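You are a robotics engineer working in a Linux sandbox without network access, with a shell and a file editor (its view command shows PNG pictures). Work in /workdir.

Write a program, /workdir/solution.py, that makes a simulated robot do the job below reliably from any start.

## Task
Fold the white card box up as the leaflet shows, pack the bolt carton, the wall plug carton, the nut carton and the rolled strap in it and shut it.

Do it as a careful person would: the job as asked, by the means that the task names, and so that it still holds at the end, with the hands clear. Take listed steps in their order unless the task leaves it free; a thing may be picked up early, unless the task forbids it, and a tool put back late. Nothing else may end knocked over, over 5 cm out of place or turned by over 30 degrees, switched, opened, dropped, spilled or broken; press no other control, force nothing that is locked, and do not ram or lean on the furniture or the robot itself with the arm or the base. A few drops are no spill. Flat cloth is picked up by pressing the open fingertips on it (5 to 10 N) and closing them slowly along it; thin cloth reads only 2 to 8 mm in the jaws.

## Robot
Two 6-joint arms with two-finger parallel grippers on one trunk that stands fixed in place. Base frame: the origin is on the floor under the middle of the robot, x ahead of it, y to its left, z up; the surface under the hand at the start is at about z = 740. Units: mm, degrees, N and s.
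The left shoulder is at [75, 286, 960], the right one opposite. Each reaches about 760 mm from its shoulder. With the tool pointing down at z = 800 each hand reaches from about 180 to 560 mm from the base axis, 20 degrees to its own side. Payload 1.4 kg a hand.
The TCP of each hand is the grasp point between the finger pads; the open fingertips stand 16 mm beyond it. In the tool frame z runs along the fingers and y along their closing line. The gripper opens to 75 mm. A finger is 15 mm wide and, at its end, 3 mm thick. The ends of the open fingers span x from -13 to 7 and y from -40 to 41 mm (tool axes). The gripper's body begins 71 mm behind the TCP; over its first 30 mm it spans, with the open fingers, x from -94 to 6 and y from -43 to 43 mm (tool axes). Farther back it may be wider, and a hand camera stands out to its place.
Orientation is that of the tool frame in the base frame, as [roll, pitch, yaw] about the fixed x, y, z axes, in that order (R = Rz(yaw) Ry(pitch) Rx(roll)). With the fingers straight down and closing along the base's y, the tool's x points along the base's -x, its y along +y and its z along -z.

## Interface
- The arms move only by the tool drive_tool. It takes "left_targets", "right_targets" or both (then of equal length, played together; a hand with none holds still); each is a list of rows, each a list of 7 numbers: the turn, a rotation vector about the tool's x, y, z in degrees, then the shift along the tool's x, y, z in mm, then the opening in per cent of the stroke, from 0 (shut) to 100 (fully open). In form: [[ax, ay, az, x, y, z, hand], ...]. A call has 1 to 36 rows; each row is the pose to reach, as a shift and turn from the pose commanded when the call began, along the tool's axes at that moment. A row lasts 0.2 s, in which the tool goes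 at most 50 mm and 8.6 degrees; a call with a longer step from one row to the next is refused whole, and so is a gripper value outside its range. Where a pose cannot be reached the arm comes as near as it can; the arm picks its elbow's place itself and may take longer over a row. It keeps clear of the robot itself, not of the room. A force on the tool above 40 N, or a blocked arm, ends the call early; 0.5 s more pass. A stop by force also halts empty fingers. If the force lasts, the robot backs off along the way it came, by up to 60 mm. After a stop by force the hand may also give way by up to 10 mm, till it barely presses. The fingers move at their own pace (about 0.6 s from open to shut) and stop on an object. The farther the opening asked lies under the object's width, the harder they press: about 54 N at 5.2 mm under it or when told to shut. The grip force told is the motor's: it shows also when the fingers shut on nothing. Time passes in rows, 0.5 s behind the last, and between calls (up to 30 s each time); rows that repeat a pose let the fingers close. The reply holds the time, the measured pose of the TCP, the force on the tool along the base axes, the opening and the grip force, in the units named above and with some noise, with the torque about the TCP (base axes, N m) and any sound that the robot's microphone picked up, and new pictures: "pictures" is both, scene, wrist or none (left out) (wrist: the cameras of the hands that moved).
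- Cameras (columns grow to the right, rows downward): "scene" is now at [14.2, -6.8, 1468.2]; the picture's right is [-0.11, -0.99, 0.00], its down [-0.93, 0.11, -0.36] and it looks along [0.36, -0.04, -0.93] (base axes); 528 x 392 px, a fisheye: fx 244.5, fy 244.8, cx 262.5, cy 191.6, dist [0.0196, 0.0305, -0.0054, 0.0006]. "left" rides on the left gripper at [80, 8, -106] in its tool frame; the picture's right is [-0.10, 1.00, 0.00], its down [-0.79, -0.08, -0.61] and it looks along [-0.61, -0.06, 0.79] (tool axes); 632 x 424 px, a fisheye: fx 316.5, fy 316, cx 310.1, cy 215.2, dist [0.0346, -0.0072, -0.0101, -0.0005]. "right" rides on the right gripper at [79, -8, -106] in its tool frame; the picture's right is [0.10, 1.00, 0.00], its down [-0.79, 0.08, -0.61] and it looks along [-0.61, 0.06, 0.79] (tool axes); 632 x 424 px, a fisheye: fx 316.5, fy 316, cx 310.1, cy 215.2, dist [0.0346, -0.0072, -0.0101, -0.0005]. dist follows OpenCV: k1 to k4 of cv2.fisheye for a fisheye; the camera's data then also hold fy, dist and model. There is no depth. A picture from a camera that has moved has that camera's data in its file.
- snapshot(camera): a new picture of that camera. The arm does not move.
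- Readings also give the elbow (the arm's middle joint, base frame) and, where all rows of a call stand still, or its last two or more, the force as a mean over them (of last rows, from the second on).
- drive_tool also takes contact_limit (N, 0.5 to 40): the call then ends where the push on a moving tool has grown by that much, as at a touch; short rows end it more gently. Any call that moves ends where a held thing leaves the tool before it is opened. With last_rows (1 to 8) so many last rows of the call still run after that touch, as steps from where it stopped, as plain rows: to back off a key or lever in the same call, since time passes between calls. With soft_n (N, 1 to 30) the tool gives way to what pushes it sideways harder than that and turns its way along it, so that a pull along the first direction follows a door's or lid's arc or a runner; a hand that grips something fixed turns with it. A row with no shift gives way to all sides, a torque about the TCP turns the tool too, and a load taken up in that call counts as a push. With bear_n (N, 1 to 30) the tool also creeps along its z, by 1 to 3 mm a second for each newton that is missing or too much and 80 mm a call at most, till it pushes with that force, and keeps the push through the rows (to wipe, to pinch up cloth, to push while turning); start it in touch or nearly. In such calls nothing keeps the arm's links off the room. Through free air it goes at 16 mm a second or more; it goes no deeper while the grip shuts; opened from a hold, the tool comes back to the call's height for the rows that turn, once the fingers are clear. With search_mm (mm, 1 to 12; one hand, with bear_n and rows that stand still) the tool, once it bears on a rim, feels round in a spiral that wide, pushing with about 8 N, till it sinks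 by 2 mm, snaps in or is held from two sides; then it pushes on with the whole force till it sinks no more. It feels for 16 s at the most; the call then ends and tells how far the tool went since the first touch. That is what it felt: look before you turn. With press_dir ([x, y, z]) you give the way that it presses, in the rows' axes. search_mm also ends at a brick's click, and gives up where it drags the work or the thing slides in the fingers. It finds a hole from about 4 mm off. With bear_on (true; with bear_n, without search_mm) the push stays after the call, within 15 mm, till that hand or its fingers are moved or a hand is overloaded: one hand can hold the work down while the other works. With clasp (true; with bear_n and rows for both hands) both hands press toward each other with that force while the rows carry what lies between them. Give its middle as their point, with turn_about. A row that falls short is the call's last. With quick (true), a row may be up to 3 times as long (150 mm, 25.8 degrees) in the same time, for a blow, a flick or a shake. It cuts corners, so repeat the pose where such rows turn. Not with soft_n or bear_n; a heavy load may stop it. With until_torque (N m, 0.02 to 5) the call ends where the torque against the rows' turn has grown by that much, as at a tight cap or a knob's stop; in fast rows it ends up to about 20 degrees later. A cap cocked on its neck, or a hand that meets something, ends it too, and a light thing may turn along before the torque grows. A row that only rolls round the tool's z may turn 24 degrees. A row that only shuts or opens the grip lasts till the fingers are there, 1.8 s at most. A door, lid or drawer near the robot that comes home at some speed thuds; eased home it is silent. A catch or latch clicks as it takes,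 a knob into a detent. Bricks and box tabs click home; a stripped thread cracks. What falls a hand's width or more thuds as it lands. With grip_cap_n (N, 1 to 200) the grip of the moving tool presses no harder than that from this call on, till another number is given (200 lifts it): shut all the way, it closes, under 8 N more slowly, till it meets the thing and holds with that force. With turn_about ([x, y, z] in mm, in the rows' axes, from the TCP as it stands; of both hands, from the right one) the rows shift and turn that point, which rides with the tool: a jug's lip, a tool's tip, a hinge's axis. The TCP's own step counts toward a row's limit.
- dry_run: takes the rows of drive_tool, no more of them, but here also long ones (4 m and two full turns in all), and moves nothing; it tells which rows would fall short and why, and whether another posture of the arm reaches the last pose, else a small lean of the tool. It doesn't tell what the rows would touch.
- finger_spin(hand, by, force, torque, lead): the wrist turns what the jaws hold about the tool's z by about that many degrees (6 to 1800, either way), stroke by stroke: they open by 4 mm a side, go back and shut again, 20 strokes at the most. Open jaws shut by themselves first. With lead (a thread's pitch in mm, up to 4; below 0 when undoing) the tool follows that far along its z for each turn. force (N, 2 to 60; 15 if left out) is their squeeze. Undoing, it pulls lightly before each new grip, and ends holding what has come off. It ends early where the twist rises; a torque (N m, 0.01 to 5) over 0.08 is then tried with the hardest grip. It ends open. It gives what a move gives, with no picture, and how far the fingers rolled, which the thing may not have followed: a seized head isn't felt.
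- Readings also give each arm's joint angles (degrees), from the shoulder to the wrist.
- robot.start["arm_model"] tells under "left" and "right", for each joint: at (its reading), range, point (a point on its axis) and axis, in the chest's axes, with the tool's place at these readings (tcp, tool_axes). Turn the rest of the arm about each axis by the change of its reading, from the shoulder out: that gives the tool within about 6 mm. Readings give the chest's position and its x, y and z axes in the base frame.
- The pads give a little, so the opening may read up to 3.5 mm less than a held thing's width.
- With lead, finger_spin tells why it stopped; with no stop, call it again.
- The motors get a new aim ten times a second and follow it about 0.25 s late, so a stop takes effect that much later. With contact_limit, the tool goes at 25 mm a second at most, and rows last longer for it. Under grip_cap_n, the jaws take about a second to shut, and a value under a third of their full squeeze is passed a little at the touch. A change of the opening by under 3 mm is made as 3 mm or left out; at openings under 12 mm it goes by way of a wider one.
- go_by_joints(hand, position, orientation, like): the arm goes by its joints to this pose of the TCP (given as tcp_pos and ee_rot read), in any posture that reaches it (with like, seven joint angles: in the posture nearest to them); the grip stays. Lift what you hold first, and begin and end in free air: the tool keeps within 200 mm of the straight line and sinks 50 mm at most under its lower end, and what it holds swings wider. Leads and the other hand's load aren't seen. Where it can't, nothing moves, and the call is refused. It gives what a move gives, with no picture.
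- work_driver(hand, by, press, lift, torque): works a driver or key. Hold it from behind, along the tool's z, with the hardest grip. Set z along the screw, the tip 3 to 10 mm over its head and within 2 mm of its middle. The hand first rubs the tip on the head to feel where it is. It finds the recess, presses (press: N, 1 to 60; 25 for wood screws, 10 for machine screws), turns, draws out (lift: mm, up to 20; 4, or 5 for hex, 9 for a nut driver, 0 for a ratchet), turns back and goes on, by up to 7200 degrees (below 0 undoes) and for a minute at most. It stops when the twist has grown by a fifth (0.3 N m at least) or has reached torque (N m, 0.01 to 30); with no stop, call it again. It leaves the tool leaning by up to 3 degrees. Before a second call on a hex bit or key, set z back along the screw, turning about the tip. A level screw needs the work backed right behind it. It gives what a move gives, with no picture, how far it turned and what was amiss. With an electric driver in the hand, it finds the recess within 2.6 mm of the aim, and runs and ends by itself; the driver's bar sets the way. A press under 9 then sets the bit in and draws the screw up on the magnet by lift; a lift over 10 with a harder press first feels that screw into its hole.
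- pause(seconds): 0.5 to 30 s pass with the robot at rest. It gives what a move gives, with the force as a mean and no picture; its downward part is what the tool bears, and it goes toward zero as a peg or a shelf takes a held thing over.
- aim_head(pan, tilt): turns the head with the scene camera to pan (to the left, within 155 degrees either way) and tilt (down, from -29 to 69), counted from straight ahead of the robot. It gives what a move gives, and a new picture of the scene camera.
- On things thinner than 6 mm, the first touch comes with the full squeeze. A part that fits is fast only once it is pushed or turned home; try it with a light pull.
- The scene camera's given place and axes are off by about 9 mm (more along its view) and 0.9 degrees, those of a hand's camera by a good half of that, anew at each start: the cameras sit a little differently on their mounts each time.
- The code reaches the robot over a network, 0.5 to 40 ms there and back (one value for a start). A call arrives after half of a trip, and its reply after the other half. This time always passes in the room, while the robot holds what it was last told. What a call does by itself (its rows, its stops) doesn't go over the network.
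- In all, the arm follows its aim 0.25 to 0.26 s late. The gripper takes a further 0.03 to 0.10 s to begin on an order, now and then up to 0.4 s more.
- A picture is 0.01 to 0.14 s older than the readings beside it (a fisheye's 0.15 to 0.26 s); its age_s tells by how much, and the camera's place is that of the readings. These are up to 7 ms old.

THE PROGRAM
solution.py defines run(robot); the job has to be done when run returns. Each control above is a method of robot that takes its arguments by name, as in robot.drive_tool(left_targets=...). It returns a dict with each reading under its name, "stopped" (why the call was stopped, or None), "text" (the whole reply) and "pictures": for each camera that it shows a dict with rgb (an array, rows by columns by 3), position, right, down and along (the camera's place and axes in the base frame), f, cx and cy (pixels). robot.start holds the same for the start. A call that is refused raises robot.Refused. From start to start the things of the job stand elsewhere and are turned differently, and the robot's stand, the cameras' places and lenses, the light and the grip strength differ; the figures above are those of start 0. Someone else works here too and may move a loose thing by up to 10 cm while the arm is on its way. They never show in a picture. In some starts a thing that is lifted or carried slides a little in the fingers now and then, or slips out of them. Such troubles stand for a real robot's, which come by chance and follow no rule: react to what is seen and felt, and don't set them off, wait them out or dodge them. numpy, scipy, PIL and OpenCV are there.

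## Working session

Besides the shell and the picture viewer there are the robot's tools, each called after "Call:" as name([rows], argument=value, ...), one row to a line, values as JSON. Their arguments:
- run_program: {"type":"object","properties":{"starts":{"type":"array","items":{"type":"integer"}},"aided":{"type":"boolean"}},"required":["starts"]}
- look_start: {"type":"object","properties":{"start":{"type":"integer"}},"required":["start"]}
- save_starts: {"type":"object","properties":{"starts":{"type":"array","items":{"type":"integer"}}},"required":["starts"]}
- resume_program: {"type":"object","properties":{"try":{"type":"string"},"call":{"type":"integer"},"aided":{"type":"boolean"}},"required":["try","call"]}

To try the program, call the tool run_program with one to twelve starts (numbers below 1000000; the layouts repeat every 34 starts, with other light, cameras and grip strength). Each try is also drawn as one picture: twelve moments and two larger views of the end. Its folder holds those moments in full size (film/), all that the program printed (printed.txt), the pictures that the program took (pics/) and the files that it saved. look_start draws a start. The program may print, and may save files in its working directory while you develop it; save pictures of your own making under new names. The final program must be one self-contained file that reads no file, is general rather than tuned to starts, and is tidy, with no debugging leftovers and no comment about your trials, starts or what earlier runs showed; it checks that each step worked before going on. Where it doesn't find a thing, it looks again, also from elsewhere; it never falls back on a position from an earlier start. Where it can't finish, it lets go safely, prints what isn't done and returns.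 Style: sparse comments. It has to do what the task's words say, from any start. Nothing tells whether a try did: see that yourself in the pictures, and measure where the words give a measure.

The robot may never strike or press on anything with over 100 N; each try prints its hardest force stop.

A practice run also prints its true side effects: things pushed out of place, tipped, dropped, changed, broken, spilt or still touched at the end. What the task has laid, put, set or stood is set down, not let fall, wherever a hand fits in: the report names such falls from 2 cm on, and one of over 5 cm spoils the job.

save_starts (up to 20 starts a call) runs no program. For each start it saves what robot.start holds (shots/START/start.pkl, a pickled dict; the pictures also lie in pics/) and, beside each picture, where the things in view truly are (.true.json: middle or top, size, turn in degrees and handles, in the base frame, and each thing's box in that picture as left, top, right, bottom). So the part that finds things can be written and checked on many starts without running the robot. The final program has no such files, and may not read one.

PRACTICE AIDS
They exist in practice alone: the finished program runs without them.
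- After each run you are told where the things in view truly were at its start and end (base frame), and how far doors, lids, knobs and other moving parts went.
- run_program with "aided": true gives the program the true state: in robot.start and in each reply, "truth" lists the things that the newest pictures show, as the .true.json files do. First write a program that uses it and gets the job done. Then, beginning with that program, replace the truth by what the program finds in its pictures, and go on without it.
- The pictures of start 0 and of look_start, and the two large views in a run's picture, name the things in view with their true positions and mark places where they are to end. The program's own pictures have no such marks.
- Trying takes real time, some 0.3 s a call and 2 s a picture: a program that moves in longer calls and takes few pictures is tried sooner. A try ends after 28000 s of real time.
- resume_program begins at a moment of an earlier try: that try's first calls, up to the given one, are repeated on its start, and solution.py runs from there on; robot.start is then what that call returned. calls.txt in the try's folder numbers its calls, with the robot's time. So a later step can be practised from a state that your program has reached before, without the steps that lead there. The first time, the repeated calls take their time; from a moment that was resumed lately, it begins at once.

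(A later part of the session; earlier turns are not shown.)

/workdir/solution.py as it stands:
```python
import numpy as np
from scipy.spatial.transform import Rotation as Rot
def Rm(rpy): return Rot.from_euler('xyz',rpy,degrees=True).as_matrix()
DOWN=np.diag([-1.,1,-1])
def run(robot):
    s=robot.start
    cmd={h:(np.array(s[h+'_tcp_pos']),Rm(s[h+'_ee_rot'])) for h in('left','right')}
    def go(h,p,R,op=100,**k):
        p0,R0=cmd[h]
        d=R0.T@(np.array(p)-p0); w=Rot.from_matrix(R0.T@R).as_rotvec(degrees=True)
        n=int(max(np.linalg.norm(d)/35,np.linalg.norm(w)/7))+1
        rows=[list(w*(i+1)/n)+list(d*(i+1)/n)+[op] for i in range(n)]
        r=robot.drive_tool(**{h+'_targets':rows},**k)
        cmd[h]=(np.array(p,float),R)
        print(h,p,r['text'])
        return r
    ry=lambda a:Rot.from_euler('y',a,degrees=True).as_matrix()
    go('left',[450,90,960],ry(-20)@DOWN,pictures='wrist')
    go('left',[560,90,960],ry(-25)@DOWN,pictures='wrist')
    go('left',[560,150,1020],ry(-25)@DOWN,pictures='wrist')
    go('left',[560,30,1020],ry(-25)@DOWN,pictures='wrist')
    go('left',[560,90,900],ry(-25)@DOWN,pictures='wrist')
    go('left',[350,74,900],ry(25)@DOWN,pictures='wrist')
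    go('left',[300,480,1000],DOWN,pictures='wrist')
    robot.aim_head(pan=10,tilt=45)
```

Call:
run_program(starts=[0], aided=true)

```text
start 0: the program ran to its end; ended at 13 s after 8 calls; force stops 0; side effects: none; picture: runs/004_start0/film.png
truly, at the start (base frame, mm): white card box middle [452.0, 74.0, 741.0], turned -4.0 degrees; bolt carton middle [624.0, -226.0, 763.0], turned -79.0 degrees; white card box inside top [453.0, 76.0, 743.0], turned -4.0 degrees; wall plug carton middle [557.0, -260.0, 763.0], turned -79.0 degrees; nut carton middle [476.0, -225.0, 763.0], turned -79.0 degrees; rolled strap middle [431.0, -311.0, 763.0], turned -79.0 degrees; white card box left side middle [325.0, 84.0, 741.0], turned to 0.0 degrees (shut 90.0, open 0.0); white card box left front ear middle [318.0, -19.0, 741.0], turned to -0.0 degrees (shut 90.0, open 0.0); white card box left back ear middle [332.0, 186.0, 741.0], turned to 0.0 degrees (shut 90.0, open 0.0); wax tin middle [420.0, -415.0, 761.0], turned -90.0 degrees; white card box inner wall middle [441.0, -88.0, 741.0], turned to -0.0 degrees (shut 90.0, open 0.0); fittings board middle [522.0, -247.0, 746.0], turned -79.0 degrees; white card box wall top middle [443.0, -58.0, 741.0], turned to -0.0 degrees (shut 90.0, open 0.0); white card box front wall middle [445.0, -29.0, 741.0], turned to -0.0 degrees (shut 90.0, open 0.0); wax pad middle [380.0, -488.0, 750.0], turned -90.0 degrees; white card box back wall middle [460.0, 178.0, 741.0], turned to -0.0 degrees (shut 90.0, open 0.0)
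truly, at the end (base frame, mm): white card box middle [452.0, 74.0, 741.0], turned -4.0 degrees; bolt carton middle [624.0, -226.0, 763.0], turned -79.0 degrees; white card box inside top [453.0, 76.0, 743.0], turned -4.0 degrees; wall plug carton middle [557.0, -260.0, 763.0], turned -79.0 degrees; nut carton middle [476.0, -225.0, 763.0], turned -79.0 degrees; rolled strap middle [431.0, -311.0, 763.0], turned -79.0 degrees; wax tin middle [420.0, -415.0, 761.0], turned -90.0 degrees; white card box inner wall middle [441.0, -88.0, 741.0], turned to -0.0 degrees (shut 90.0, open 0.0); fittings board middle [522.0, -247.0, 746.0], turned -79.0 degrees; white card box left front ear middle [318.0, -19.0, 741.0], turned to -0.0 degrees (shut 90.0, open 0.0); white card box wall top middle [443.0, -58.0, 741.0], turned to -0.0 degrees (shut 90.0, open 0.0); wax pad middle [380.0, -488.0, 750.0], turned -90.0 degrees; white card box front wall middle [445.0, -29.0, 741.0], turned to -0.0 degrees (shut 90.0, open 0.0); white card box lid flap middle [473.0, 369.0, 741.0], turned to 0.0 degrees (shut 90.0, open 0.0); white card box left lid wing middle [350.0, 287.0, 741.0], turned to 0.0 degrees (shut 90.0, open 0.0); wax tin lid middle [420.0, -560.0, 746.0], turned -90.0 degrees
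truly, parts that move: white card box left side turns from 90 (shut) to 0 (open) degrees: 0 at the start, 0 to 0 on the way, 0 at the end; white card box left front ear turns from 90 (shut) to 0 (open) degrees: -0 at the start, -0 to -0 on the way, -0 at the end; white card box left back ear turns from 90 (shut) to 0 (open) degrees: 0 at the start, 0 to 0 on the way, 0 at the end; white card box inner wall turns from 90 (shut) to 0 (open) degrees: -0 at the start, -0 to -0 on the way, -0 at the end; white card box wall top turns from 90 (shut) to 0 (open) degrees: -0 at the start, -0 to -0 on the way, -0 at the end; white card box front wall turns from 90 (shut) to 0 (open) degrees: -0 at the start, -0 to -0 on the way, -0 at the end; white card box back wall turns from 90 (shut) to 0 (open) degrees: -0 at the start, -0 to -0 on the way, -0 at the end; white card box right side turns from 90 (shut) to 0 (open) degrees: 0 at the start, 0 to 0 on the way, 0 at the end
, -0.0, 959.9]
chest axes: [[1.0, 0.0, 0.0], [0.0, 1.0, 0.0], [0.0, 0.0, 1.0]]
head pan, tilt: [-6.5, 68.8]
left [560, 90, 900] clock: 6.1
left_tcp_pos: [538.6, 169.4, 854.7]
left_ee_rot: [179.1, 22.9, -179.5]
left_wrist_force: [3.7, -0.7, -0.2]
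left_wrist_torque: [0.04, 0.03, 0.01]
left_opening: 75.0
left_grasp_force: 0.0
left_joint angles: [16.4, 43.2, 0.0, 74.0, 41.1, 97.3, 15.6]
left_elbow: [253.0, 242.9, 1151.9]
right_tcp_pos: [308.8, -247.4, 952.4]
right_ee_rot: [179.7, 0.4, -179.6]
right_wrist_force: [0.6, 0.3, -0.9]
right_wrist_torque: [-0.04, 0.02, 0.02]
right_opening: 75.0
right_grasp_force: 0.2
right_joint angles: [10.1, 5.5, 0.0, 105.1, 69.0, 89.7, 9.7]
right_elbow: [105.0, -292.0, 1223.0]
left joints allow a turn about the tool's z of: [130.0, -100.0]
chest position: [0.1, -0.0, 959.9]
chest axes: [[1.0, 0.0, 0.0], [0.0, 1.0, 0.0], [0.0, 0.0, 1.0]]
head pan, tilt: [-6.5, 68.8]
left [350, 74, 900] clock: 8.3
left_tcp_pos: [341.8, 150.7, 857.3]
left_ee_rot: [179.9, -23.7, 179.5]
left_wrist_force: [-0.4, 0.3, 0.8]
left_wrist_torque: [0.02, -0.06, -0.01]
left_opening: 75.0
left_grasp_force: 0.0
left_joint angles: [21.2, 45.3, 0.0, 78.2, 78.9, 82.0, 19.0]
left_elbow: [254.0, 224.9, 1146.1]
right_tcp_pos: [308.8, -247.4, 952.4]
right_ee_rot: [179.7, 0.4, -179.6]
right_wrist_force: [-0.6, 0.1, -0.2]
right_wrist_torque: [0.0, 0.03, -0.02]
right_opening: 75.0
right_grasp_force: 0.1
right_joint angles: [10.1, 5.5, 0.0, 105.1, 69.0, 89.7, 9.7]
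right_elbow: [105.0, -292.0, 1223.0]
left joints allow a turn about the tool's z of: [140.0, -100.0]
chest position: [0.1, -0.0, 959.9]
chest axes: [[1.0, 0.0, 0.0], [0.0, 1.0, 0.0], [0.0, 0.0, 1.0]]
head pan, tilt: [-6.5, 68.8]
left [300, 480, 1000] clock: 11.4
left_tcp_pos: [286.9, 558.7, 957.2]
left_ee_rot: [178.9, -0.1, -178.9]
left_wrist_force: [-2.2, -0.3, -1.0]
left_wrist_torque: [0.02, -0.04, 0.02]
left_opening: 75.0
left_grasp_force: 0.0
left_joint angles: [-43.4, 22.3, 0.0, 83.0, 74.1, 90.9, -42.3]
left_elbow: [147.0, 382.1, 1204.0]
right_tcp_pos: [308.8, -247.4, 952.4]
right_ee_rot: [179.7, 0.4, -179.6]
right_wrist_force: [-0.6, 0.4, 0.2]
right_wrist_torque: [0.0, -0.04, -0.03]
right_opening: 75.0
right_grasp_force: 0.1
right_joint angles: [10.1, 5.5, 0.0, 105.1, 69.0, 89.7, 9.7]
right_elbow: [105.0, -292.0, 1223.0]
left joints allow a turn about the tool's z of: [70.0, -170.0]
chest position: [0.1, -0.0, 959.9]
chest axes: [[1.0, 0.0, 0.0], [0.0, 1.0, 0.0], [0.0, 0.0, 1.0]]
head pan, tilt: [-6.5, 68.8]
```

```bash
cd /workdir; ls -R runs/004_start0; grep -v -E '^(right|chest|head)' runs/004_start0/printed.txt | head -70; cat runs/004_start0/calls.txt
```

```text
runs/004_start0:
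calls.txt
film
film.png
pics
printed.txt
solution.py

runs/004_start0/film:
00_0s.png
01_0s.png
02_6s.png
03_6s.png
04_6s.png
05_11s.png
06_11s.png
07_13s.png
08_13s.png
09_13s.png
10_13s.png
11_13s.png

runs/004_start0/pics:
000_left.json
000_left.png
000_right.json
000_right.png
000_scene.json
000_scene.png
001_left.json
001_left.png
002_left.json
002_left.png
003_left.json
003_left.png
004_left.json
004_left.png
005_left.json
005_left.png
007_left.json
007_left.png
008_left.json
008_left.png
010_scene.json
010_scene.png
left [450, 90, 960] clock: 1.8
left_tcp_pos: [442.9, 90.7, 959.4]
left_ee_rot: [-179.7, 18.8, -179.2]
left_wrist_force: [-2.5, 1.6, -1.3]
left_wrist_torque: [0.01, 0.08, 0.01]
left_opening: 75.0
left_grasp_force: 0.0
left_joint angles: [29.4, 30.2, 0.0, 70.4, 62.8, 99.0, 28.7]
left_elbow: [193.1, 224.9, 1187.9]
left joints allow a turn about the tool's z of: [150.0, -90.0]
left [560, 90, 960] clock: 3.1
left_tcp_pos: [557.2, 84.9, 966.2]
left_ee_rot: [-178.0, 26.8, -178.7]
left_wrist_force: [-2.7, 0.3, 0.5]
left_wrist_torque: [-0.05, -0.03, 0.03]
left_opening: 75.0
left_grasp_force: 0.0
left_joint angles: [24.5, 58.7, 0.0, 20.6, 75.3, 99.5, 23.2]
left_elbow: [284.1, 198.0, 1097.0]
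left hand out of reach, approached as far as the arm can: row 4 (row 4: the arm can't take that pose from this posture; short by 9.0 mm and 0.0 degrees)
left joints allow a turn about the tool's z of: [0.0, -90.0]
left [560, 150, 1020] clock: 4.0
left_tcp_pos: [552.7, 110.2, 977.6]
left_ee_rot: [-179.7, 25.3, -179.2]
left_wrist_force: [0.8, -0.9, -0.2]
left_wrist_torque: [0.0, -0.02, 0.02]
left_opening: 75.0
left_grasp_force: 0.0
left_joint angles: [22.3, 59.1, 0.0, 16.4, 80.8, 99.4, 21.1]
left_elbow: [287.9, 206.1, 1095.0]
left hand out of reach, approached as far as the arm can: row 2 (row 2: the arm can't take that pose from this posture; short by 29.0 mm and 0.0 degrees)
left joints allow a turn about the tool's z of: [0.0, -100.0]
left [560, 30, 1020] clock: 4.8
left_tcp_pos: [547.8, 107.1, 977.1]
left_ee_rot: [179.9, 24.6, -179.9]
left_wrist_force: [1.5, -0.1, -1.1]
left_wrist_torque: [-0.01, -0.01, 0.01]
left_opening: 75.0
left_grasp_force: 0.1
left_joint angles: [22.9, 59.9, 0.0, 14.9, 82.4, 99.4, 21.1]
left_elbow: [288.9, 204.0, 1092.2]
left hand out of reach, approached as far as the arm can: row 1 (row 1: the arm can't take that pose from this posture; short by 26.0 mm and 0.0 degrees)
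left joints allow a turn about the tool's z of: [0.0, -100.0]
left [560, 90, 900] clock: 6.1
left_tcp_pos: [538.6, 169.4, 854.7]
left_ee_rot: [179.1, 22.9, -179.5]
left_wrist_force: [3.7, -0.7, -0.2]
left_wrist_torque: [0.04, 0.03, 0.01]
left_opening: 75.0
left_grasp_force: 0.0
left_joint angles: [16.4, 43.2, 0.0, 74.0, 41.1, 97.3, 15.6]
left_elbow: [253.0, 242.9, 1151.9]
left joints allow a turn about the tool's z of: [130.0, -100.0]
left [350, 74, 900] clock: 8.3
left_tcp_pos: [341.8, 150.7, 857.3]
left_ee_rot: [179.9, -23.7, 179.5]
left_wrist_force: [-0.4, 0.3, 0.8]
left_wrist_torque: [0.02, -0.06, -0.01]
left_opening: 75.0
left_grasp_force: 0.0
left_joint angles: [21.2, 45.3, 0.0, 78.2, 78.9, 82.0, 19.0]
left_elbow: [254.0, 224.9, 1146.1]
left joints allow a turn about the tool's z of: [140.0, -100.0]
left [300, 480, 1000] clock: 11.4
left_tcp_pos: [286.9, 558.7, 957.2]
left_ee_rot: [178.9, -0.1, -178.9]
left_wrist_force: [-2.2, -0.3, -1.0]
left_wrist_torque: [0.02, -0.04, 0.02]
left_opening: 75.0
left_grasp_force: 0.0
1 1.8 s drive_tool
2 3.1 s drive_tool
3 4.0 s drive_tool
4 4.8 s drive_tool
5 6.1 s drive_tool
6 8.3 s drive_tool
7 11.4 s drive_tool
8 12.7 s aim_head
```

View /workdir/runs/004_start0/film.png

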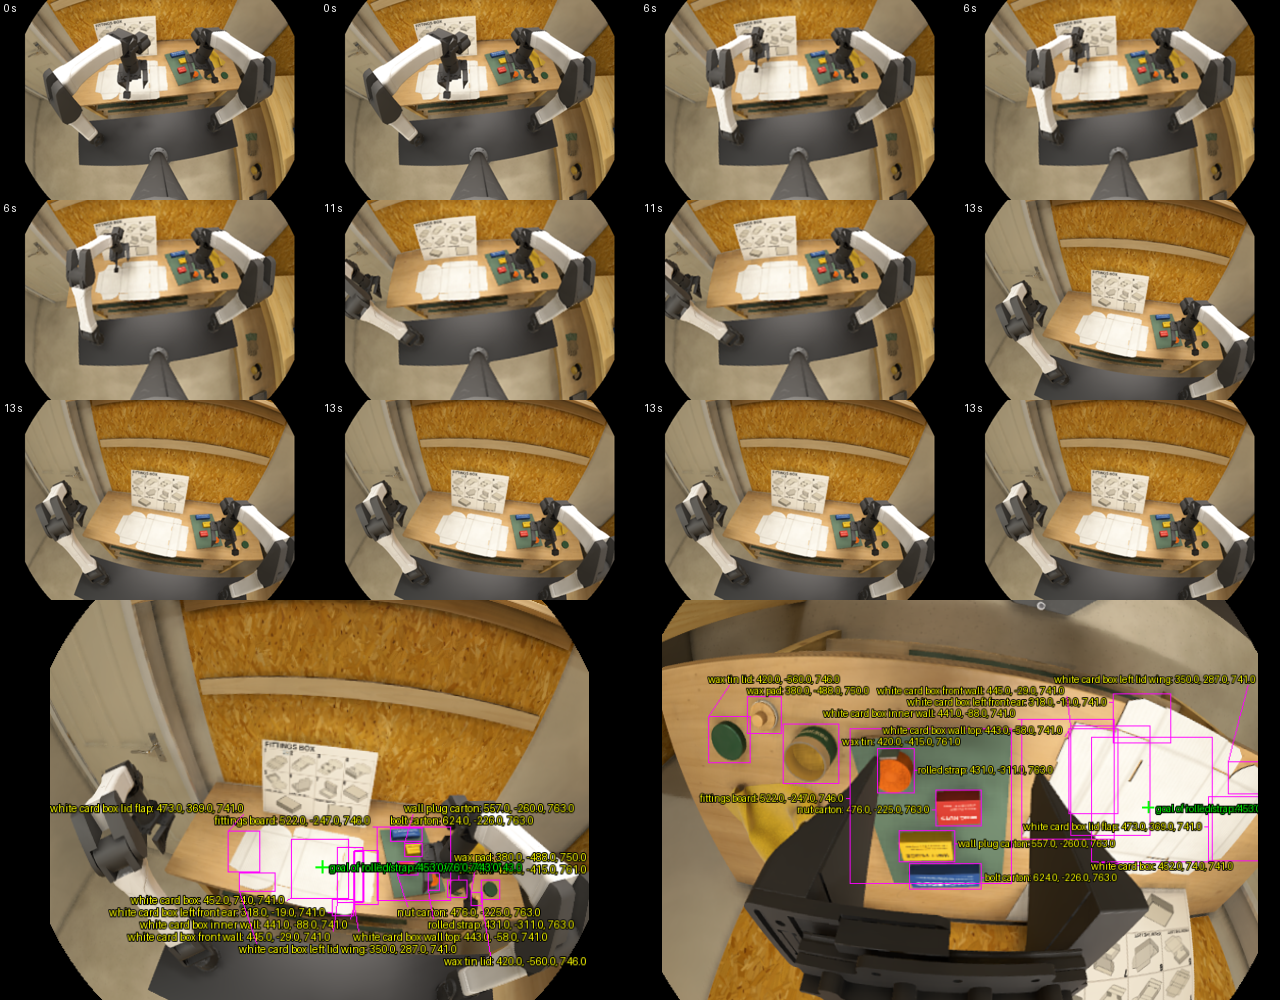

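```bash
cd /workdir; python3 -c "
import cv2,numpy as np
ims=[cv2.imread(f'runs/004_start0/pics/00{i}_left.png')[::-1,::-1] for i in (1,2,5,7)]
cv2.imwrite('pics/m.png',np.vstack([np.hstack(ims[:2]),np.hstack(ims[2:])]))
"
```

```text
(no output)
```

View /workdir/pics/m.png

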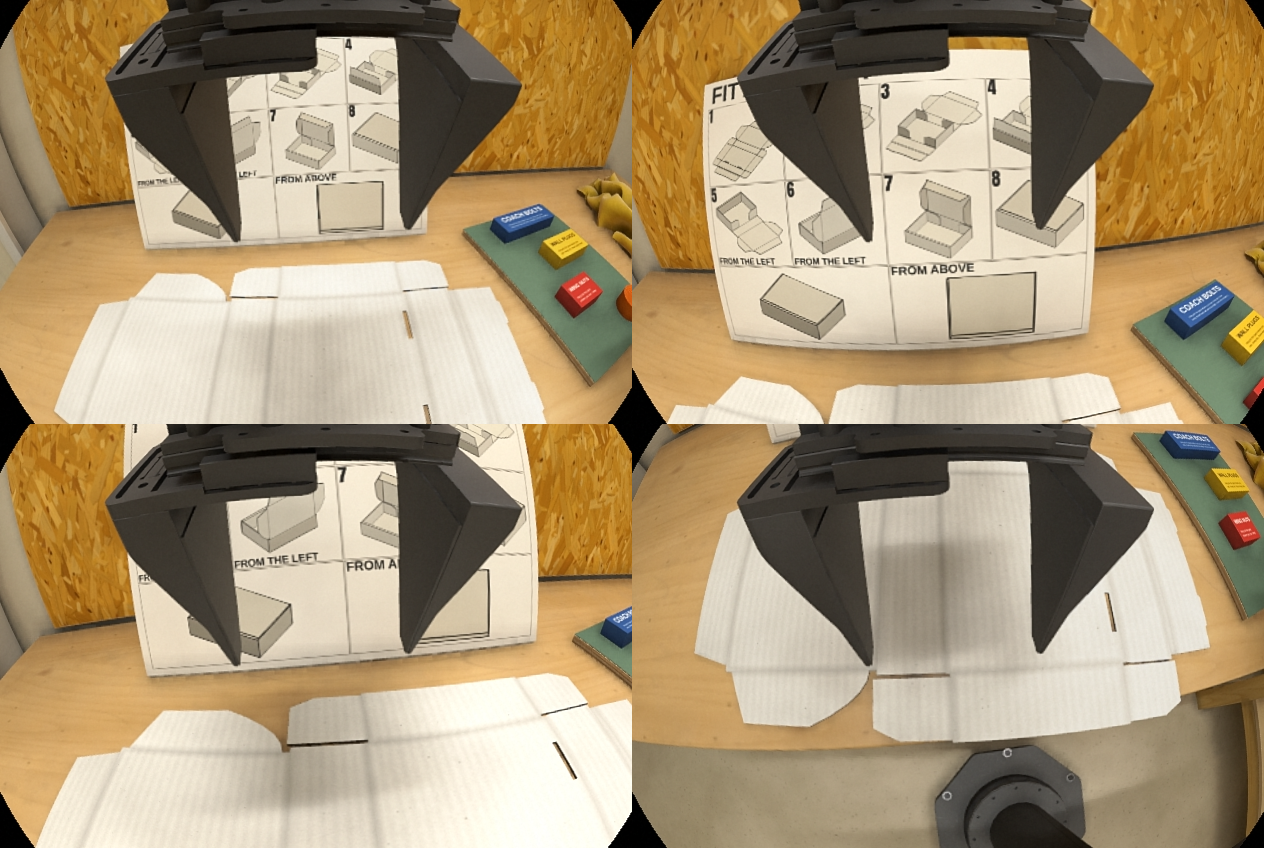

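```bash
cd /workdir; python3 - <<'E'
s=open('solution.py').read()
i=s.index("    go('left',[450")
s=s[:i]+'''    rz=lambda a:Rot.from_euler('z',a,degrees=True).as_matrix()
    go('left',[450,150,1000],ry(-40)@DOWN)
    go('left',[600,150,1020],ry(-80)@DOWN,pictures='wrist')
    go('left',[680,230,1020],ry(-75)@DOWN,pictures='wrist')
    go('left',[680,130,1020],ry(-75)@DOWN,pictures='wrist')
    go('left',[680,30,1020],ry(-75)@DOWN,pictures='wrist')
    go('left',[680,30,950],ry(-75)@DOWN,pictures='wrist')
    go('left',[680,130,950],ry(-75)@DOWN,pictures='wrist')
    go('left',[680,230,950],ry(-75)@DOWN,pictures='wrist')
'''
s=s.replace("print(h,p,r['text'])","print(h,p,r[h+'_tcp_pos'],r[h+'_ee_rot'],[l for l in r['text'].split('\\n') if 'reach' in l])")
open('solution.py','w').write(s)
E
```

```text
(no output)
```

Call:
run_program(starts=[0])

```text
start 0: the program ran to its end; ended at 10 s after 8 calls; force stops 0; side effects: none; picture: runs/005_start0/film.png
truly, at the start (base frame, mm): white card box middle [452.0, 74.0, 741.0], turned -4.0 degrees; bolt carton middle [624.0, -226.0, 763.0], turned -79.0 degrees; white card box inside top [453.0, 76.0, 743.0], turned -4.0 degrees; wall plug carton middle [557.0, -260.0, 763.0], turned -79.0 degrees; nut carton middle [476.0, -225.0, 763.0], turned -79.0 degrees; rolled strap middle [431.0, -311.0, 763.0], turned -79.0 degrees; white card box left side middle [325.0, 84.0, 741.0], turned to 0.0 degrees (shut 90.0, open 0.0); white card box left front ear middle [318.0, -19.0, 741.0], turned to -0.0 degrees (shut 90.0, open 0.0); white card box left back ear middle [332.0, 186.0, 741.0], turned to 0.0 degrees (shut 90.0, open 0.0); wax tin middle [420.0, -415.0, 761.0], turned -90.0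 degrees; white card box inner wall middle [441.0, -88.0, 741.0], turned to -0.0 degrees (shut 90.0, open 0.0); fittings board middle [522.0, -247.0, 746.0], turned -79.0 degrees; white card box wall top middle [443.0, -58.0, 741.0], turned to -0.0 degrees (shut 90.0, open 0.0); white card box front wall middle [445.0, -29.0, 741.0], turned to -0.0 degrees (shut 90.0, open 0.0); wax pad middle [380.0, -488.0, 750.0], turned -90.0 degrees; white card box back wall middle [460.0, 178.0, 741.0], turned to -0.0 degrees (shut 90.0, open 0.0)
truly, at the end (base frame, mm): white card box middle [452.0, 74.0, 741.0], turned -4.0 degrees; bolt carton middle [624.0, -226.0, 763.0], turned -79.0 degrees; white card box inside top [453.0, 76.0, 743.0], turned -4.0 degrees; wall plug carton middle [557.0, -260.0, 763.0], turned -79.0 degrees; nut carton middle [476.0, -225.0, 763.0], turned -79.0 degrees; rolled strap middle [431.0, -311.0, 763.0], turned -79.0 degrees; fittings box leaflet middle [728.0, 136.0, 883.0], turned -92.0 degrees; white card box right lid wing middle [584.0, 270.0, 741.0], turned to 0.0 degrees (shut 90.0, open 0.0); white card box right back ear middle [587.0, 168.0, 741.0], turned to 0.0 degrees (shut 90.0, open 0.0); white card box right side middle [580.0, 65.0, 741.0], turned to 0.0 degrees (shut 90.0, open 0.0); wax tin middle [420.0, -415.0, 761.0], turned -90.0 degrees; white card box lid middle [467.0, 275.0, 741.0], turned to 0.0 degrees (shut 90.0, open 0.0); white card box inner wall middle [441.0, -88.0, 741.0], turned to -0.0 degrees (shut 90.0, open 0.0); fittings board middle [522.0, -247.0, 746.0], turned -79.0 degrees; white card box back wall middle [460.0, 178.0, 741.0], turned to -0.0 degrees (shut 90.0, open 0.0); white card box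 left front ear middle [318.0, -19.0, 741.0], turned to -0.0 degrees (shut 90.0, open 0.0)
truly, parts that move: white card box left side turns from 90 (shut) to 0 (open) degrees: 0 at the start, 0 to 0 on the way, 0 at the end; white card box left front ear turns from 90 (shut) to 0 (open) degrees: -0 at the start, -0 to -0 on the way, -0 at the end; white card box left back ear turns from 90 (shut) to 0 (open) degrees: 0 at the start, 0 to 0 on the way, 0 at the end; white card box inner wall turns from 90 (shut) to 0 (open) degrees: -0 at the start, -0 to -0 on the way, -0 at the end; white card box wall top turns from 90 (shut) to 0 (open) degrees: -0 at the start, -0 to -0 on the way, -0 at the end; white card box front wall turns from 90 (shut) to 0 (open) degrees: -0 at the start, -0 to -0 on the way, -0 at the end; white card box back wall turns from 90 (shut) to 0 (open) degrees: -0 at the start, -0 to -0 on the way, -0 at the end; white card box lid turns from 90 (shut) to 0 (open) degrees: 0 at the start, 0 to 0 on the way, 0 at the end
left [450, 150, 1000] [439.7, 152.1, 994.4] [180.0, 37.5, -179.4] []
left [600, 150, 1020] [594.0, 150.5, 1012.4] [-179.8, 77.3, -180.0] []
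left [680, 230, 1020] [682.8, 233.3, 1027.2] [-178.5, 76.9, -177.4] []
left [680, 130, 1020] [681.8, 128.4, 1025.0] [-179.0, 76.0, 179.5] []
left [680, 30, 1020] [680.7, 26.6, 1027.1] [-177.2, 76.2, -178.7] []
left [680, 30, 950] [676.2, 28.8, 948.1] [176.7, 73.5, 176.1] []
left [680, 130, 950] [678.1, 132.3, 942.8] [179.3, 73.6, -179.5] []
left [680, 230, 950] [679.6, 233.8, 942.8] [-179.5, 73.8, -178.2] []
```

```bash
cd /workdir; ls runs/005_start0/pics; python3 -c "
import cv2,numpy as np,glob
fs=sorted(glob.glob('runs/005_start0/pics/*_left.png'))[1:]
ims=[cv2.imread(f)[::-1,::-1] for f in fs]
ims=[ims[i] for i in (0,1,2,3,4,6)]
cv2.imwrite('pics/m.png',np.vstack([np.hstack(ims[i:i+2]) for i in (0,2,4)]))
"
```

```text
000_left.json
000_left.png
000_right.json
000_right.png
000_scene.json
000_scene.png
002_left.json
002_left.png
003_left.json
003_left.png
004_left.json
004_left.png
006_left.json
006_left.png
007_left.json
007_left.png
008_left.json
008_left.png
009_left.json
009_left.png
```

View /workdir/pics/m.png

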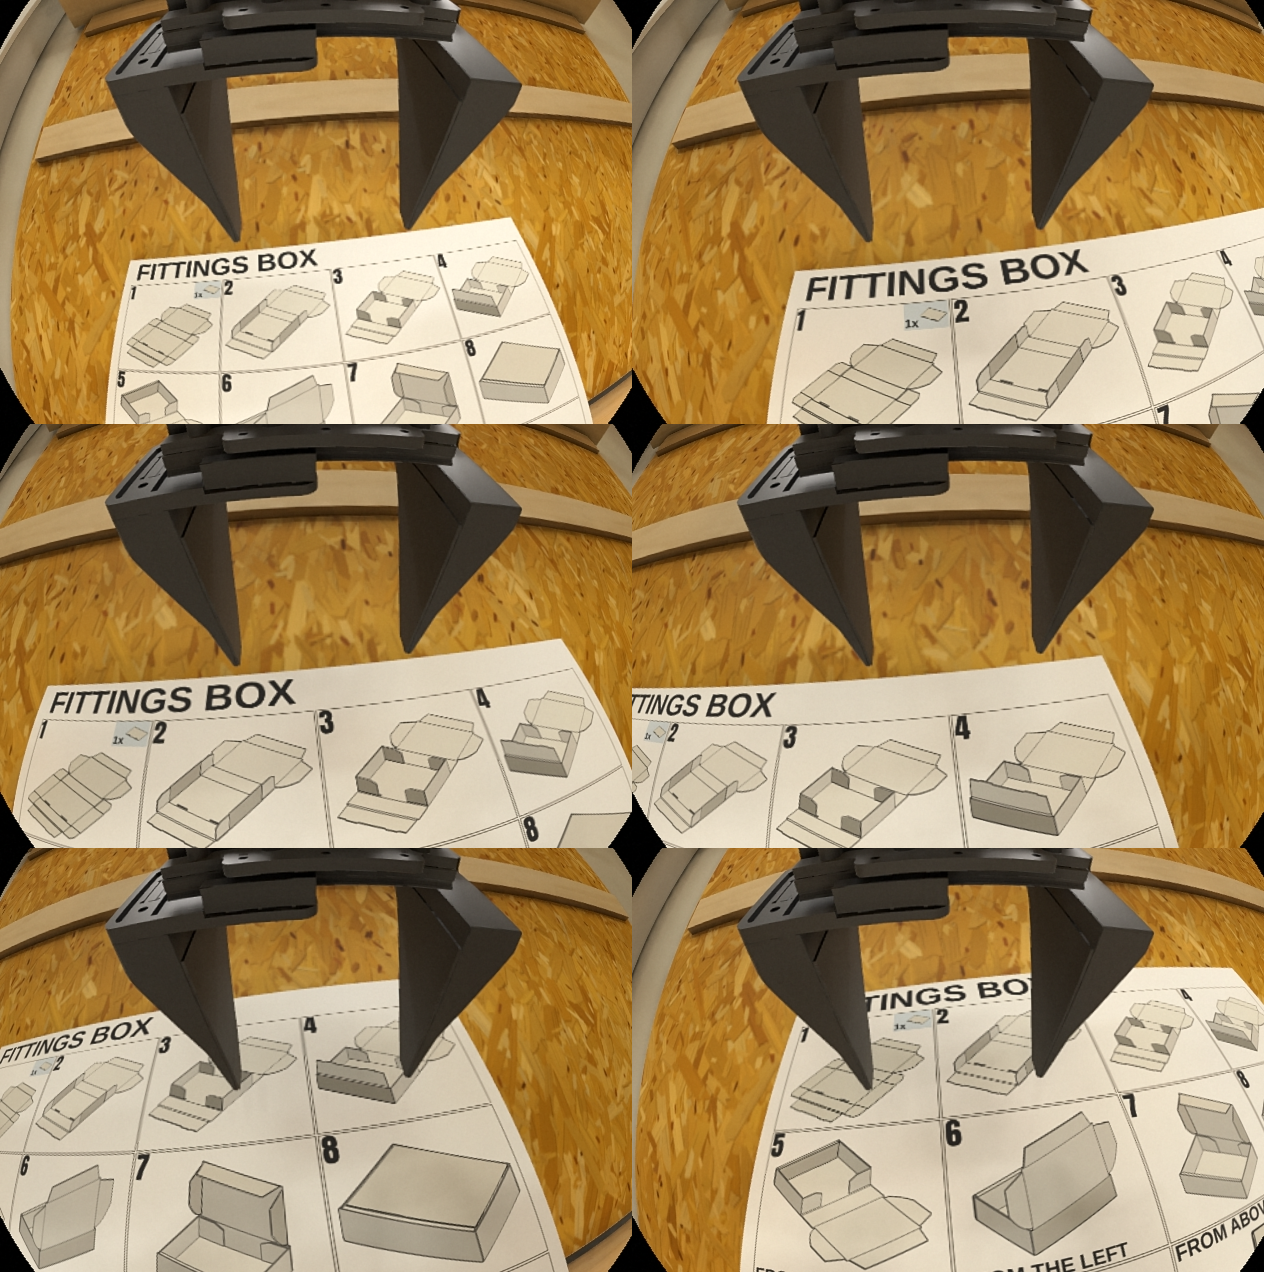

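```bash
cd /workdir; python3 -c "
import cv2,numpy as np,glob
fs=sorted(glob.glob('runs/005_start0/pics/*_left.png'))[1:]
ims=[cv2.imread(f)[::-1,::-1] for f in fs]
def c(i,x,y,w=200,h=150): return cv2.resize(ims[i][y:y+h,x:x+w],(600,450),interpolation=cv2.INTER_CUBIC)
a=[c(2,130,274),c(3,130,274),c(3,310,274),c(6,120,274),c(6,310,255),c(4,130,274),c(4,330,274),c(1,140,274)]
cv2.imwrite('pics/m.png',np.vstack([np.hstack(a[i:i+2]) for i in (0,2,4,6)]))
"
```

```text
(no output)
```

View /workdir/pics/m.png

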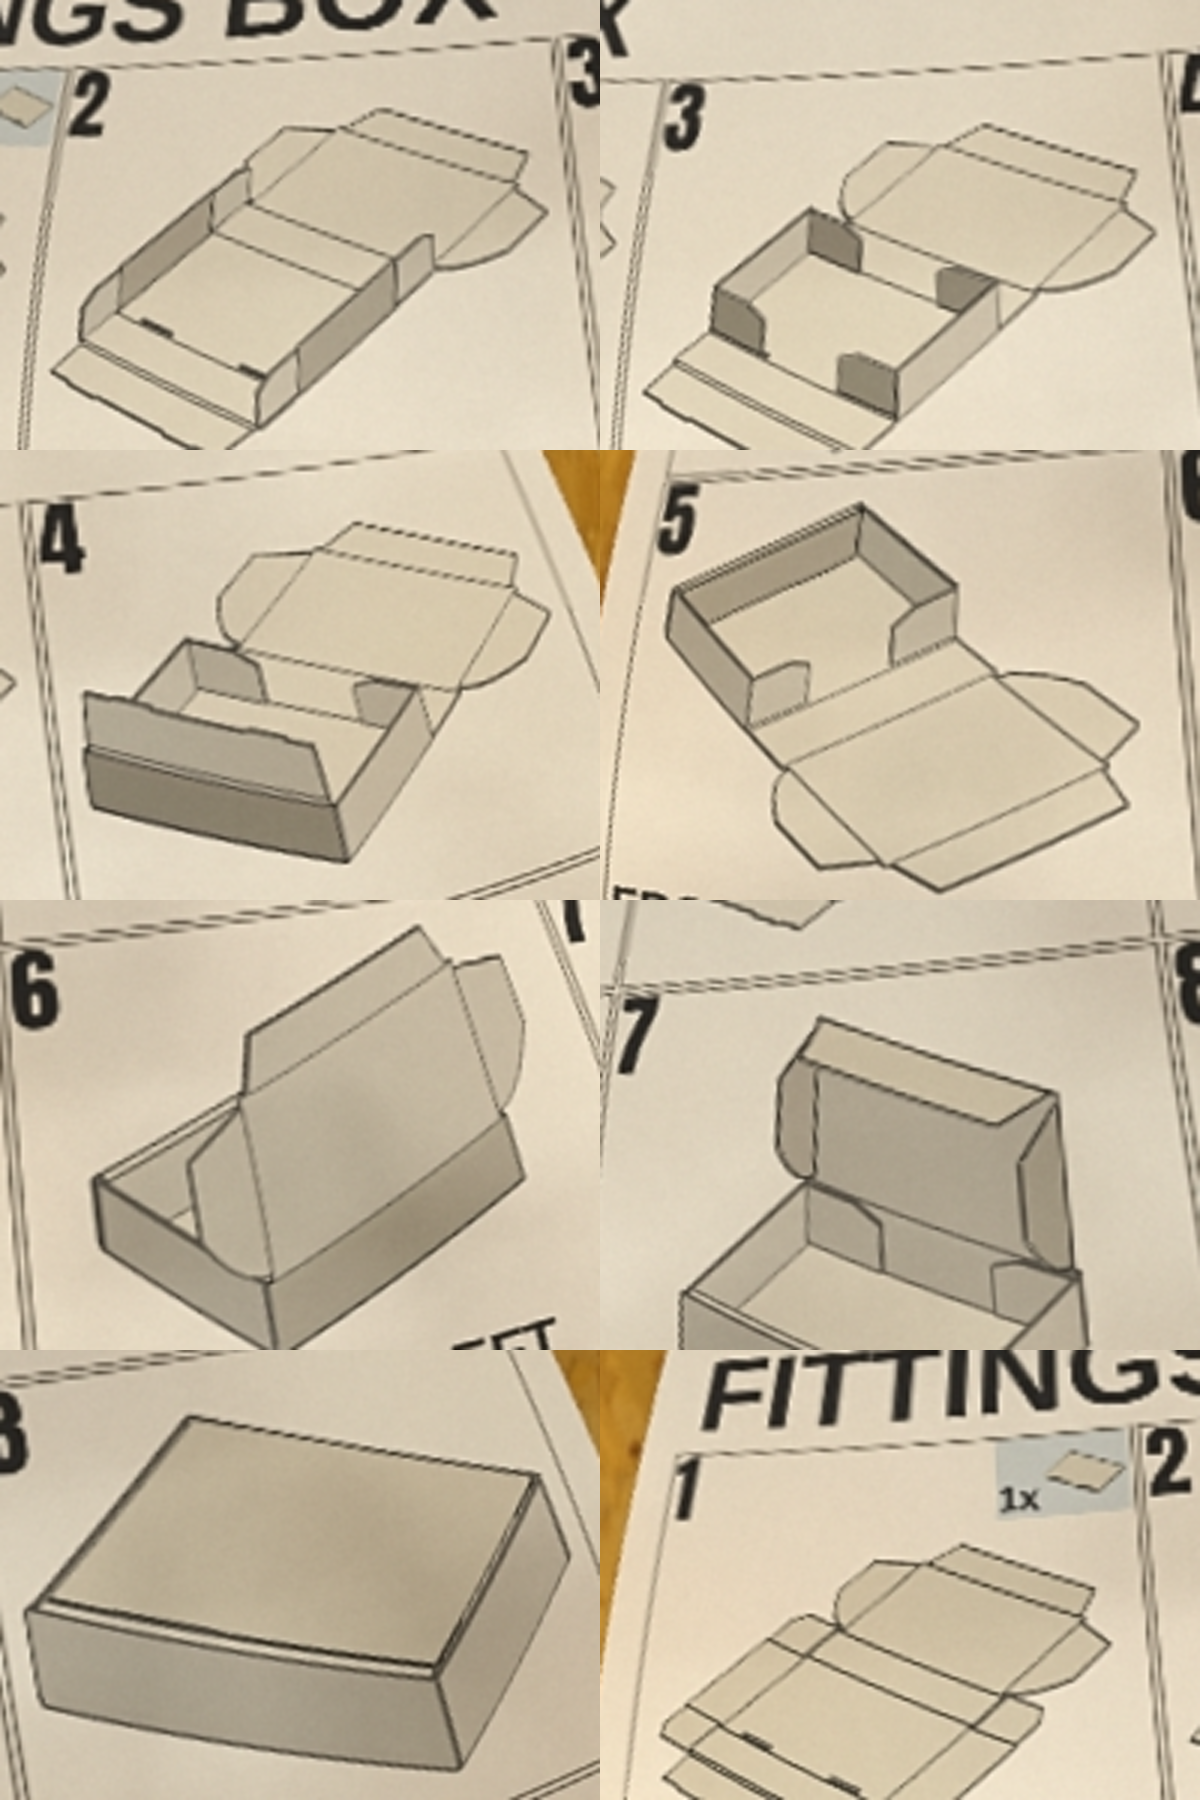

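```bash
cd /workdir; cat > geo.py <<'E'
import json,glob,numpy as np,collections
acc=collections.defaultdict(lambda:collections.defaultdict(list))
for s in range(34):
    T={}
    for f in glob.glob(f'shots/{s}/pics/*.true.json'):
        for t in json.load(open(f))['things']: T[t['name']]=t
    b=T['white card box']; c=np.array(b['centre'])
    # refine yaw from far parts
    ys=[]
    for n,ax in(('left side',180),('right side',0),('inner wall',-90),('lid',90),('wall top',-90),('back wall',90)):
        t=T.get('white card box '+n)
        if t:
            d=np.array(t['centre'])-c; ys.append(((np.degrees(np.arctan2(d[1],d[0]))-ax+180)%360-180,np.hypot(*d[:2])**2))
    y=np.radians(np.average([a for a,w in ys],weights=[w for a,w in ys]))
    R=np.array([[np.cos(y),-np.sin(y),0],[np.sin(y),np.cos(y),0],[0,0,1]])
    for n,t in T.items():
        if n.startswith('white card box '):
            for k in('centre','pivot','top'):
                if k in t: acc[n][k].append(R.T@(np.array(t[k])-c))
            if 'handles' in t: acc[n]['h'].append(R.T@(np.array(t['handles'][0])-c))
    w=T.get('wax tin'); 
    if w: print(s,w['centre'],w['yaw'],end='; ')
print()
for n,d in acc.items(): print(n,{k:np.mean(v,0).round(1).tolist() for k,v in d.items()},len(v:=list(d.values())[0]))
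E
python3 geo.py
python3 -c "
import pickle
for s in (0,2,5,9):
    d=pickle.load(open(f'shots/{s}/start.pkl','rb'))
    print(d['right_tcp_pos'],d['right_ee_rot'],d['right_joint angles'],d['right_opening'],d['chest position'])
"; pip list 2>/dev/null | head -30
```

```text
0 [420.0, -415.0, 761.0] -90.0; 1 [420.0, -265.0, 761.0] -90.0; 3 [370.0, -265.0, 761.0] -90.0; 4 [370.0, -415.0, 761.0] -90.0; 5 [420.0, -365.0, 761.0] -90.0; 6 [420.0, -415.0, 761.0] -90.0; 8 [420.0, -315.0, 761.0] -90.0; 9 [370.0, -265.0, 761.0] -90.0; 10 [320.0, -365.0, 761.0] -90.0; 11 [420.0, -365.0, 761.0] -90.0; 12 [370.0, -265.0, 761.0] -90.0; 13 [370.0, -315.0, 761.0] -90.0; 14 [370.0, -315.0, 761.0] -90.0; 15 [370.0, -365.0, 761.0] -90.0; 16 [470.0, -465.0, 761.0] -90.0; 17 [370.0, -365.0, 761.0] -90.0; 18 [420.0, -365.0, 761.0] -90.0; 19 [420.0, -415.0, 761.0] -90.0; 21 [320.0, -315.0, 761.0] -90.0; 22 [370.0, -315.0, 761.0] -90.0; 24 [320.0, -415.0, 761.0] -90.0; 25 [420.0, -315.0, 761.0] -90.0; 26 [420.0, -265.0, 761.0] -90.0; 27 [470.0, -415.0, 761.0] -90.0; 29 [420.0, -465.0, 761.0] -90.0; 30 [320.0, -365.0, 761.0] -90.0; 31 [420.0, -365.0, 761.0] -90.0; 32 [320.0, -415.0, 761.0] -90.0; 33 [420.0, -265.0, 761.0] -90.0; 
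white card box inside {'top': [-0.0, 1.7, 2.0]} 34
white card box left side {'centre': [-128.1, 0.0, 0.0], 'pivot': [-101.6, 0.0, 0.0]} 34
white card box left front ear {'centre': [-128.1, -102.7, 0.0], 'pivot': [-128.8, -73.2, 0.0], 'h': [-117.5, -125.2, 0.0]} 34
white card box left back ear {'centre': [-128.2, 102.5, 0.0], 'pivot': [-128.8, 73.2, 0.0], 'h': [-117.5, 125.2, 0.0]} 32
white card box inner wall {'centre': [-0.0, -162.5, 0.0], 'pivot': [-0.1, -136.3, 0.0], 'h': [0.0, -180.7, 0.0]} 29
white card box wall top {'centre': [-0.1, -133.2, 0.0], 'pivot': [-0.1, -129.6, 0.0]} 32
white card box front wall {'centre': [-0.1, -103.3, 0.0], 'pivot': [0.1, -76.7, 0.0]} 34
white card box back wall {'centre': [-0.2, 103.2, 0.0], 'pivot': [-0.2, 76.6, 0.0]} 31
white card box right side {'centre': [128.1, 0.1, 0.0], 'pivot': [101.3, 0.0, 0.0]} 8
white card box right front ear {'centre': [127.9, -102.3, 0.0], 'pivot': [128.4, -73.0, 0.0], 'h': [123.7, -125.2, 0.0]} 10
white card box left lid wing {'centre': [-116.9, 204.7, 0.0], 'pivot': [-97.0, 201.1, 0.0], 'h': [-133.9, 217.0, 0.0]} 10
white card box lid {'centre': [-0.0, 201.6, 0.0], 'pivot': [-0.2, 129.9, 0.0]} 4
[308.8, -247.4, 952.4] [179.7, 0.4, -179.6] [10.1, 5.5, 0.0, 105.1, 69.0, 89.7, 9.7] 75.0 [0.1, -0.0, 959.9]
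[263.4, -456.5, 1006.2] [-179.4, 0.0, 179.5] [-32.1, 4.4, 0.0, 94.0, 81.2, 90.5, -31.6] 74.9 [0.2, 0.0, 959.8]
[286.6, -567.0, 953.7] [-179.4, 0.0, 179.5] [-44.5, 23.7, 0.0, 81.7, 74.1, 90.4, -44.0] 75.0 [-0.1, -0.2, 959.9]
[282.7, -423.2, 998.2] [-179.6, -0.6, 179.5] [-24.5, 5.2, 0.0, 95.1, 80.1, 90.6, -24.1] 75.1 [-0.0, 0.1, 960.2]
```

```bash
mkdir -p /workdir/dev && cd /workdir && cat > dev/base.py <<'E'
import numpy as np
import cv2
from scipy.spatial.transform import Rotation as Rot

HANDS = ('left', 'right')
DOWN = np.diag([-1.0, 1.0, -1.0])


def unit(v):
    v = np.asarray(v, float)
    return v / np.linalg.norm(v)


def rot(v):
    """Rotation matrix of a rotation vector in degrees."""
    return cv2.Rodrigues(np.radians(np.asarray(v, float)))[0]


def rotvec(R):
    return Rot.from_matrix(R[:3, :3]).as_rotvec(degrees=True)


def rx(a):
    return rot([a, 0, 0])


def ry(a):
    return rot([0, a, 0])


def rz(a):
    return rot([0, 0, a])


def pose(p=(0, 0, 0), R=np.eye(3)):
    T = np.eye(4)
    T[:3, :3], T[:3, 3] = R, p
    return T


def inv(T):
    return pose(-T[:3, :3].T @ T[:3, 3], T[:3, :3].T)


def apply(T, p):
    return np.asarray(p, float) @ T[:3, :3].T + T[:3, 3]


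def turn(point, axis, angle):
    R = rot(np.asarray(axis, float) * angle)
    return pose(point - R @ point, R)


def blend(A, B, t):
    return pose(A[:3, 3] + t * (B[:3, 3] - A[:3, 3]), A[:3, :3] @ rot(t * rotvec(A[:3, :3].T @ B[:3, :3])))


def read_pose(r, h):
    return pose(r[h + '_tcp_pos'], Rot.from_euler('xyz', r[h + '_ee_rot'], degrees=True).as_matrix())


class Chain:
    """Kinematics of one arm in the base frame."""

    def __init__(self, start, h):
        m = start['arm_model'][h]
        k = [i for i, r in enumerate(m['range']) if r[1] > r[0]]
        self.k = k
        chest = np.round(np.array(start['chest position']) / 10) * 10
        self.at = np.array(m['at'])[k]
        self.lo, self.hi = np.array(m['range'])[k].T
        self.point = np.array(m['point'])[k] + chest
        self.axis = np.array([unit(a) for a in np.array(m['axis'])[k]])
        self.tool = pose(m['tcp'] + chest, Rot.from_matrix(np.array(m['tool_axes']).T).as_matrix())

    def fk(self, q):
        T, pts, axes = np.eye(4), [], []
        for p, a, d in zip(self.point, self.axis, q - self.at):
            pts.append(apply(T, p))
            axes.append(T[:3, :3] @ a)
            T = T @ turn(p, a, d)
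        return T @ self.tool, np.array(pts), np.array(axes)

    def ik(self, goal, q, steps=40):
        q = np.array(q, float)
        for _ in range(steps):
            T, pts, axes = self.fk(q)
            e = np.r_[goal[:3, 3] - T[:3, 3], 3 * rotvec(goal[:3, :3] @ T[:3, :3].T)]
            if np.abs(e).max() < 0.05:
                break
            J = np.vstack([np.radians(np.cross(axes, T[:3, 3] - pts)).T, 3 * axes.T])
            dq = np.linalg.solve(J.T @ J + 0.01 * np.eye(6), J.T @ e)
            q = np.clip(q + dq * min(1, 25 / np.abs(dq).max()), self.lo, self.hi)
        return q, np.linalg.norm(e)


class Camera:
    """Fisheye camera; T is its pose in whatever frame the points are given in."""

    def __init__(self, pic):
        self.rgb = pic.get('rgb')
        self.f = np.array([pic['f'], pic.get('fy', pic['f'])])
        self.c = np.array([pic['cx'], pic['cy']])
        self.k = np.array(pic.get('dist', [0, 0, 0, 0]), float)
        R = np.array([pic['right'], pic['down'], pic['along']], float).T
        self.T = pose(pic['position'], Rot.from_matrix(R).as_matrix())

    def warp(self, t):
        t2 = t * t
        return t * (1 + t2 * (self.k[0] + t2 * (self.k[1] + t2 * (self.k[2] + t2 * self.k[3]))))

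    def pixel(self, q):
        r = np.hypot(q[..., 0], q[..., 1]) + 1e-9
        t = np.minimum(np.arctan2(r, q[..., 2]), 1.5)
        return q[..., :2] * (self.warp(t) / r)[..., None] * self.f + self.c

    def project(self, p, T=None):
        return self.pixel(apply(inv(self.T if T is None else T), p))

    def ray(self, uv):
        d = (np.asarray(uv, float) - self.c) / self.f
        td = np.linalg.norm(d, axis=-1) + 1e-9
        t = td.copy()
        for _ in range(8):
            t = t * td / self.warp(t)
        return np.concatenate([d * (np.sin(t) / td)[..., None], np.cos(t)[..., None]], -1)

    def on_plane(self, uv, z, T=None):
        T = self.T if T is None else T
        d = self.ray(uv) @ T[:3, :3].T
        return T[:3, 3] + d * ((z - T[2, 3]) / d[..., 2])[..., None]
E
cat > dev/exp0.py <<'E'
import pickle,time
class Dev:
    def __init__(s,robot):
        s.robot=robot; s.r=robot.start
        s.cmd={h:read_pose(s.r,h) for h in HANDS}
        s.op={h:s.r[h+'_opening']/0.75 for h in HANDS}
        s.log=[]
    def go(s,h,T,op=None,step=35,**k):
        if op is not None: s.op[h]=op
        A=s.cmd[h]; D=inv(A)@T
        n=int(max(np.linalg.norm(D[:3,3])/step,np.linalg.norm(rotvec(D))/7))+1
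        rows=[list(rotvec(D)*min(1,(i+1)/n))+list(D[:3,3]*min(1,(i+1)/n))+[min(100,s.op[h])] for i in range(n+2)]
        s.r=s.robot.drive_tool(**{h+'_targets':rows},**k); s.cmd[h]=T
        s.log.append(dict(h=h,cmd=T,r=s.r))
        print(h,T[:3,3].round(),s.r[h+'_tcp_pos'],s.r[h+'_ee_rot'],[l for l in s.r['text'].split('\n') if 'reach' in l],s.r['stopped'])
        return s.r
    def snap(s,c):
        r=s.robot.snapshot(camera=c); s.log.append(dict(h=c,r=r)); return r
def run(robot):
    d=Dev(robot)
    R=np.array([[0,0,-1],[1,0,0],[0,1,0]]).T  # placeholder
    z=unit([0.45,1,-0.0]); x=np.array([0,0,-1.]); R=np.array([x,np.cross(z,x),z]).T
    d.go('left',pose([380,90,900],DOWN))
    d.go('right',pose([330,-200,980],rx(45)@rz(60)@DOWN))
    d.go('right',pose([335,-70,990],R))
    print(d.r.keys())
    for yaw in (0,-30,-60,-90,60):
        for op in (100,0):
            d.go('left',pose([380,90,900]+rz(yaw)@[-44,0,0]+[44,0,0],rz(yaw)@DOWN),op)
            d.snap('right')
    d.snap('left')
    pickle.dump(d.log,open('log.pkl','wb'))
E
cat dev/base.py dev/exp0.py > solution.py
```

```text
(no output)
```

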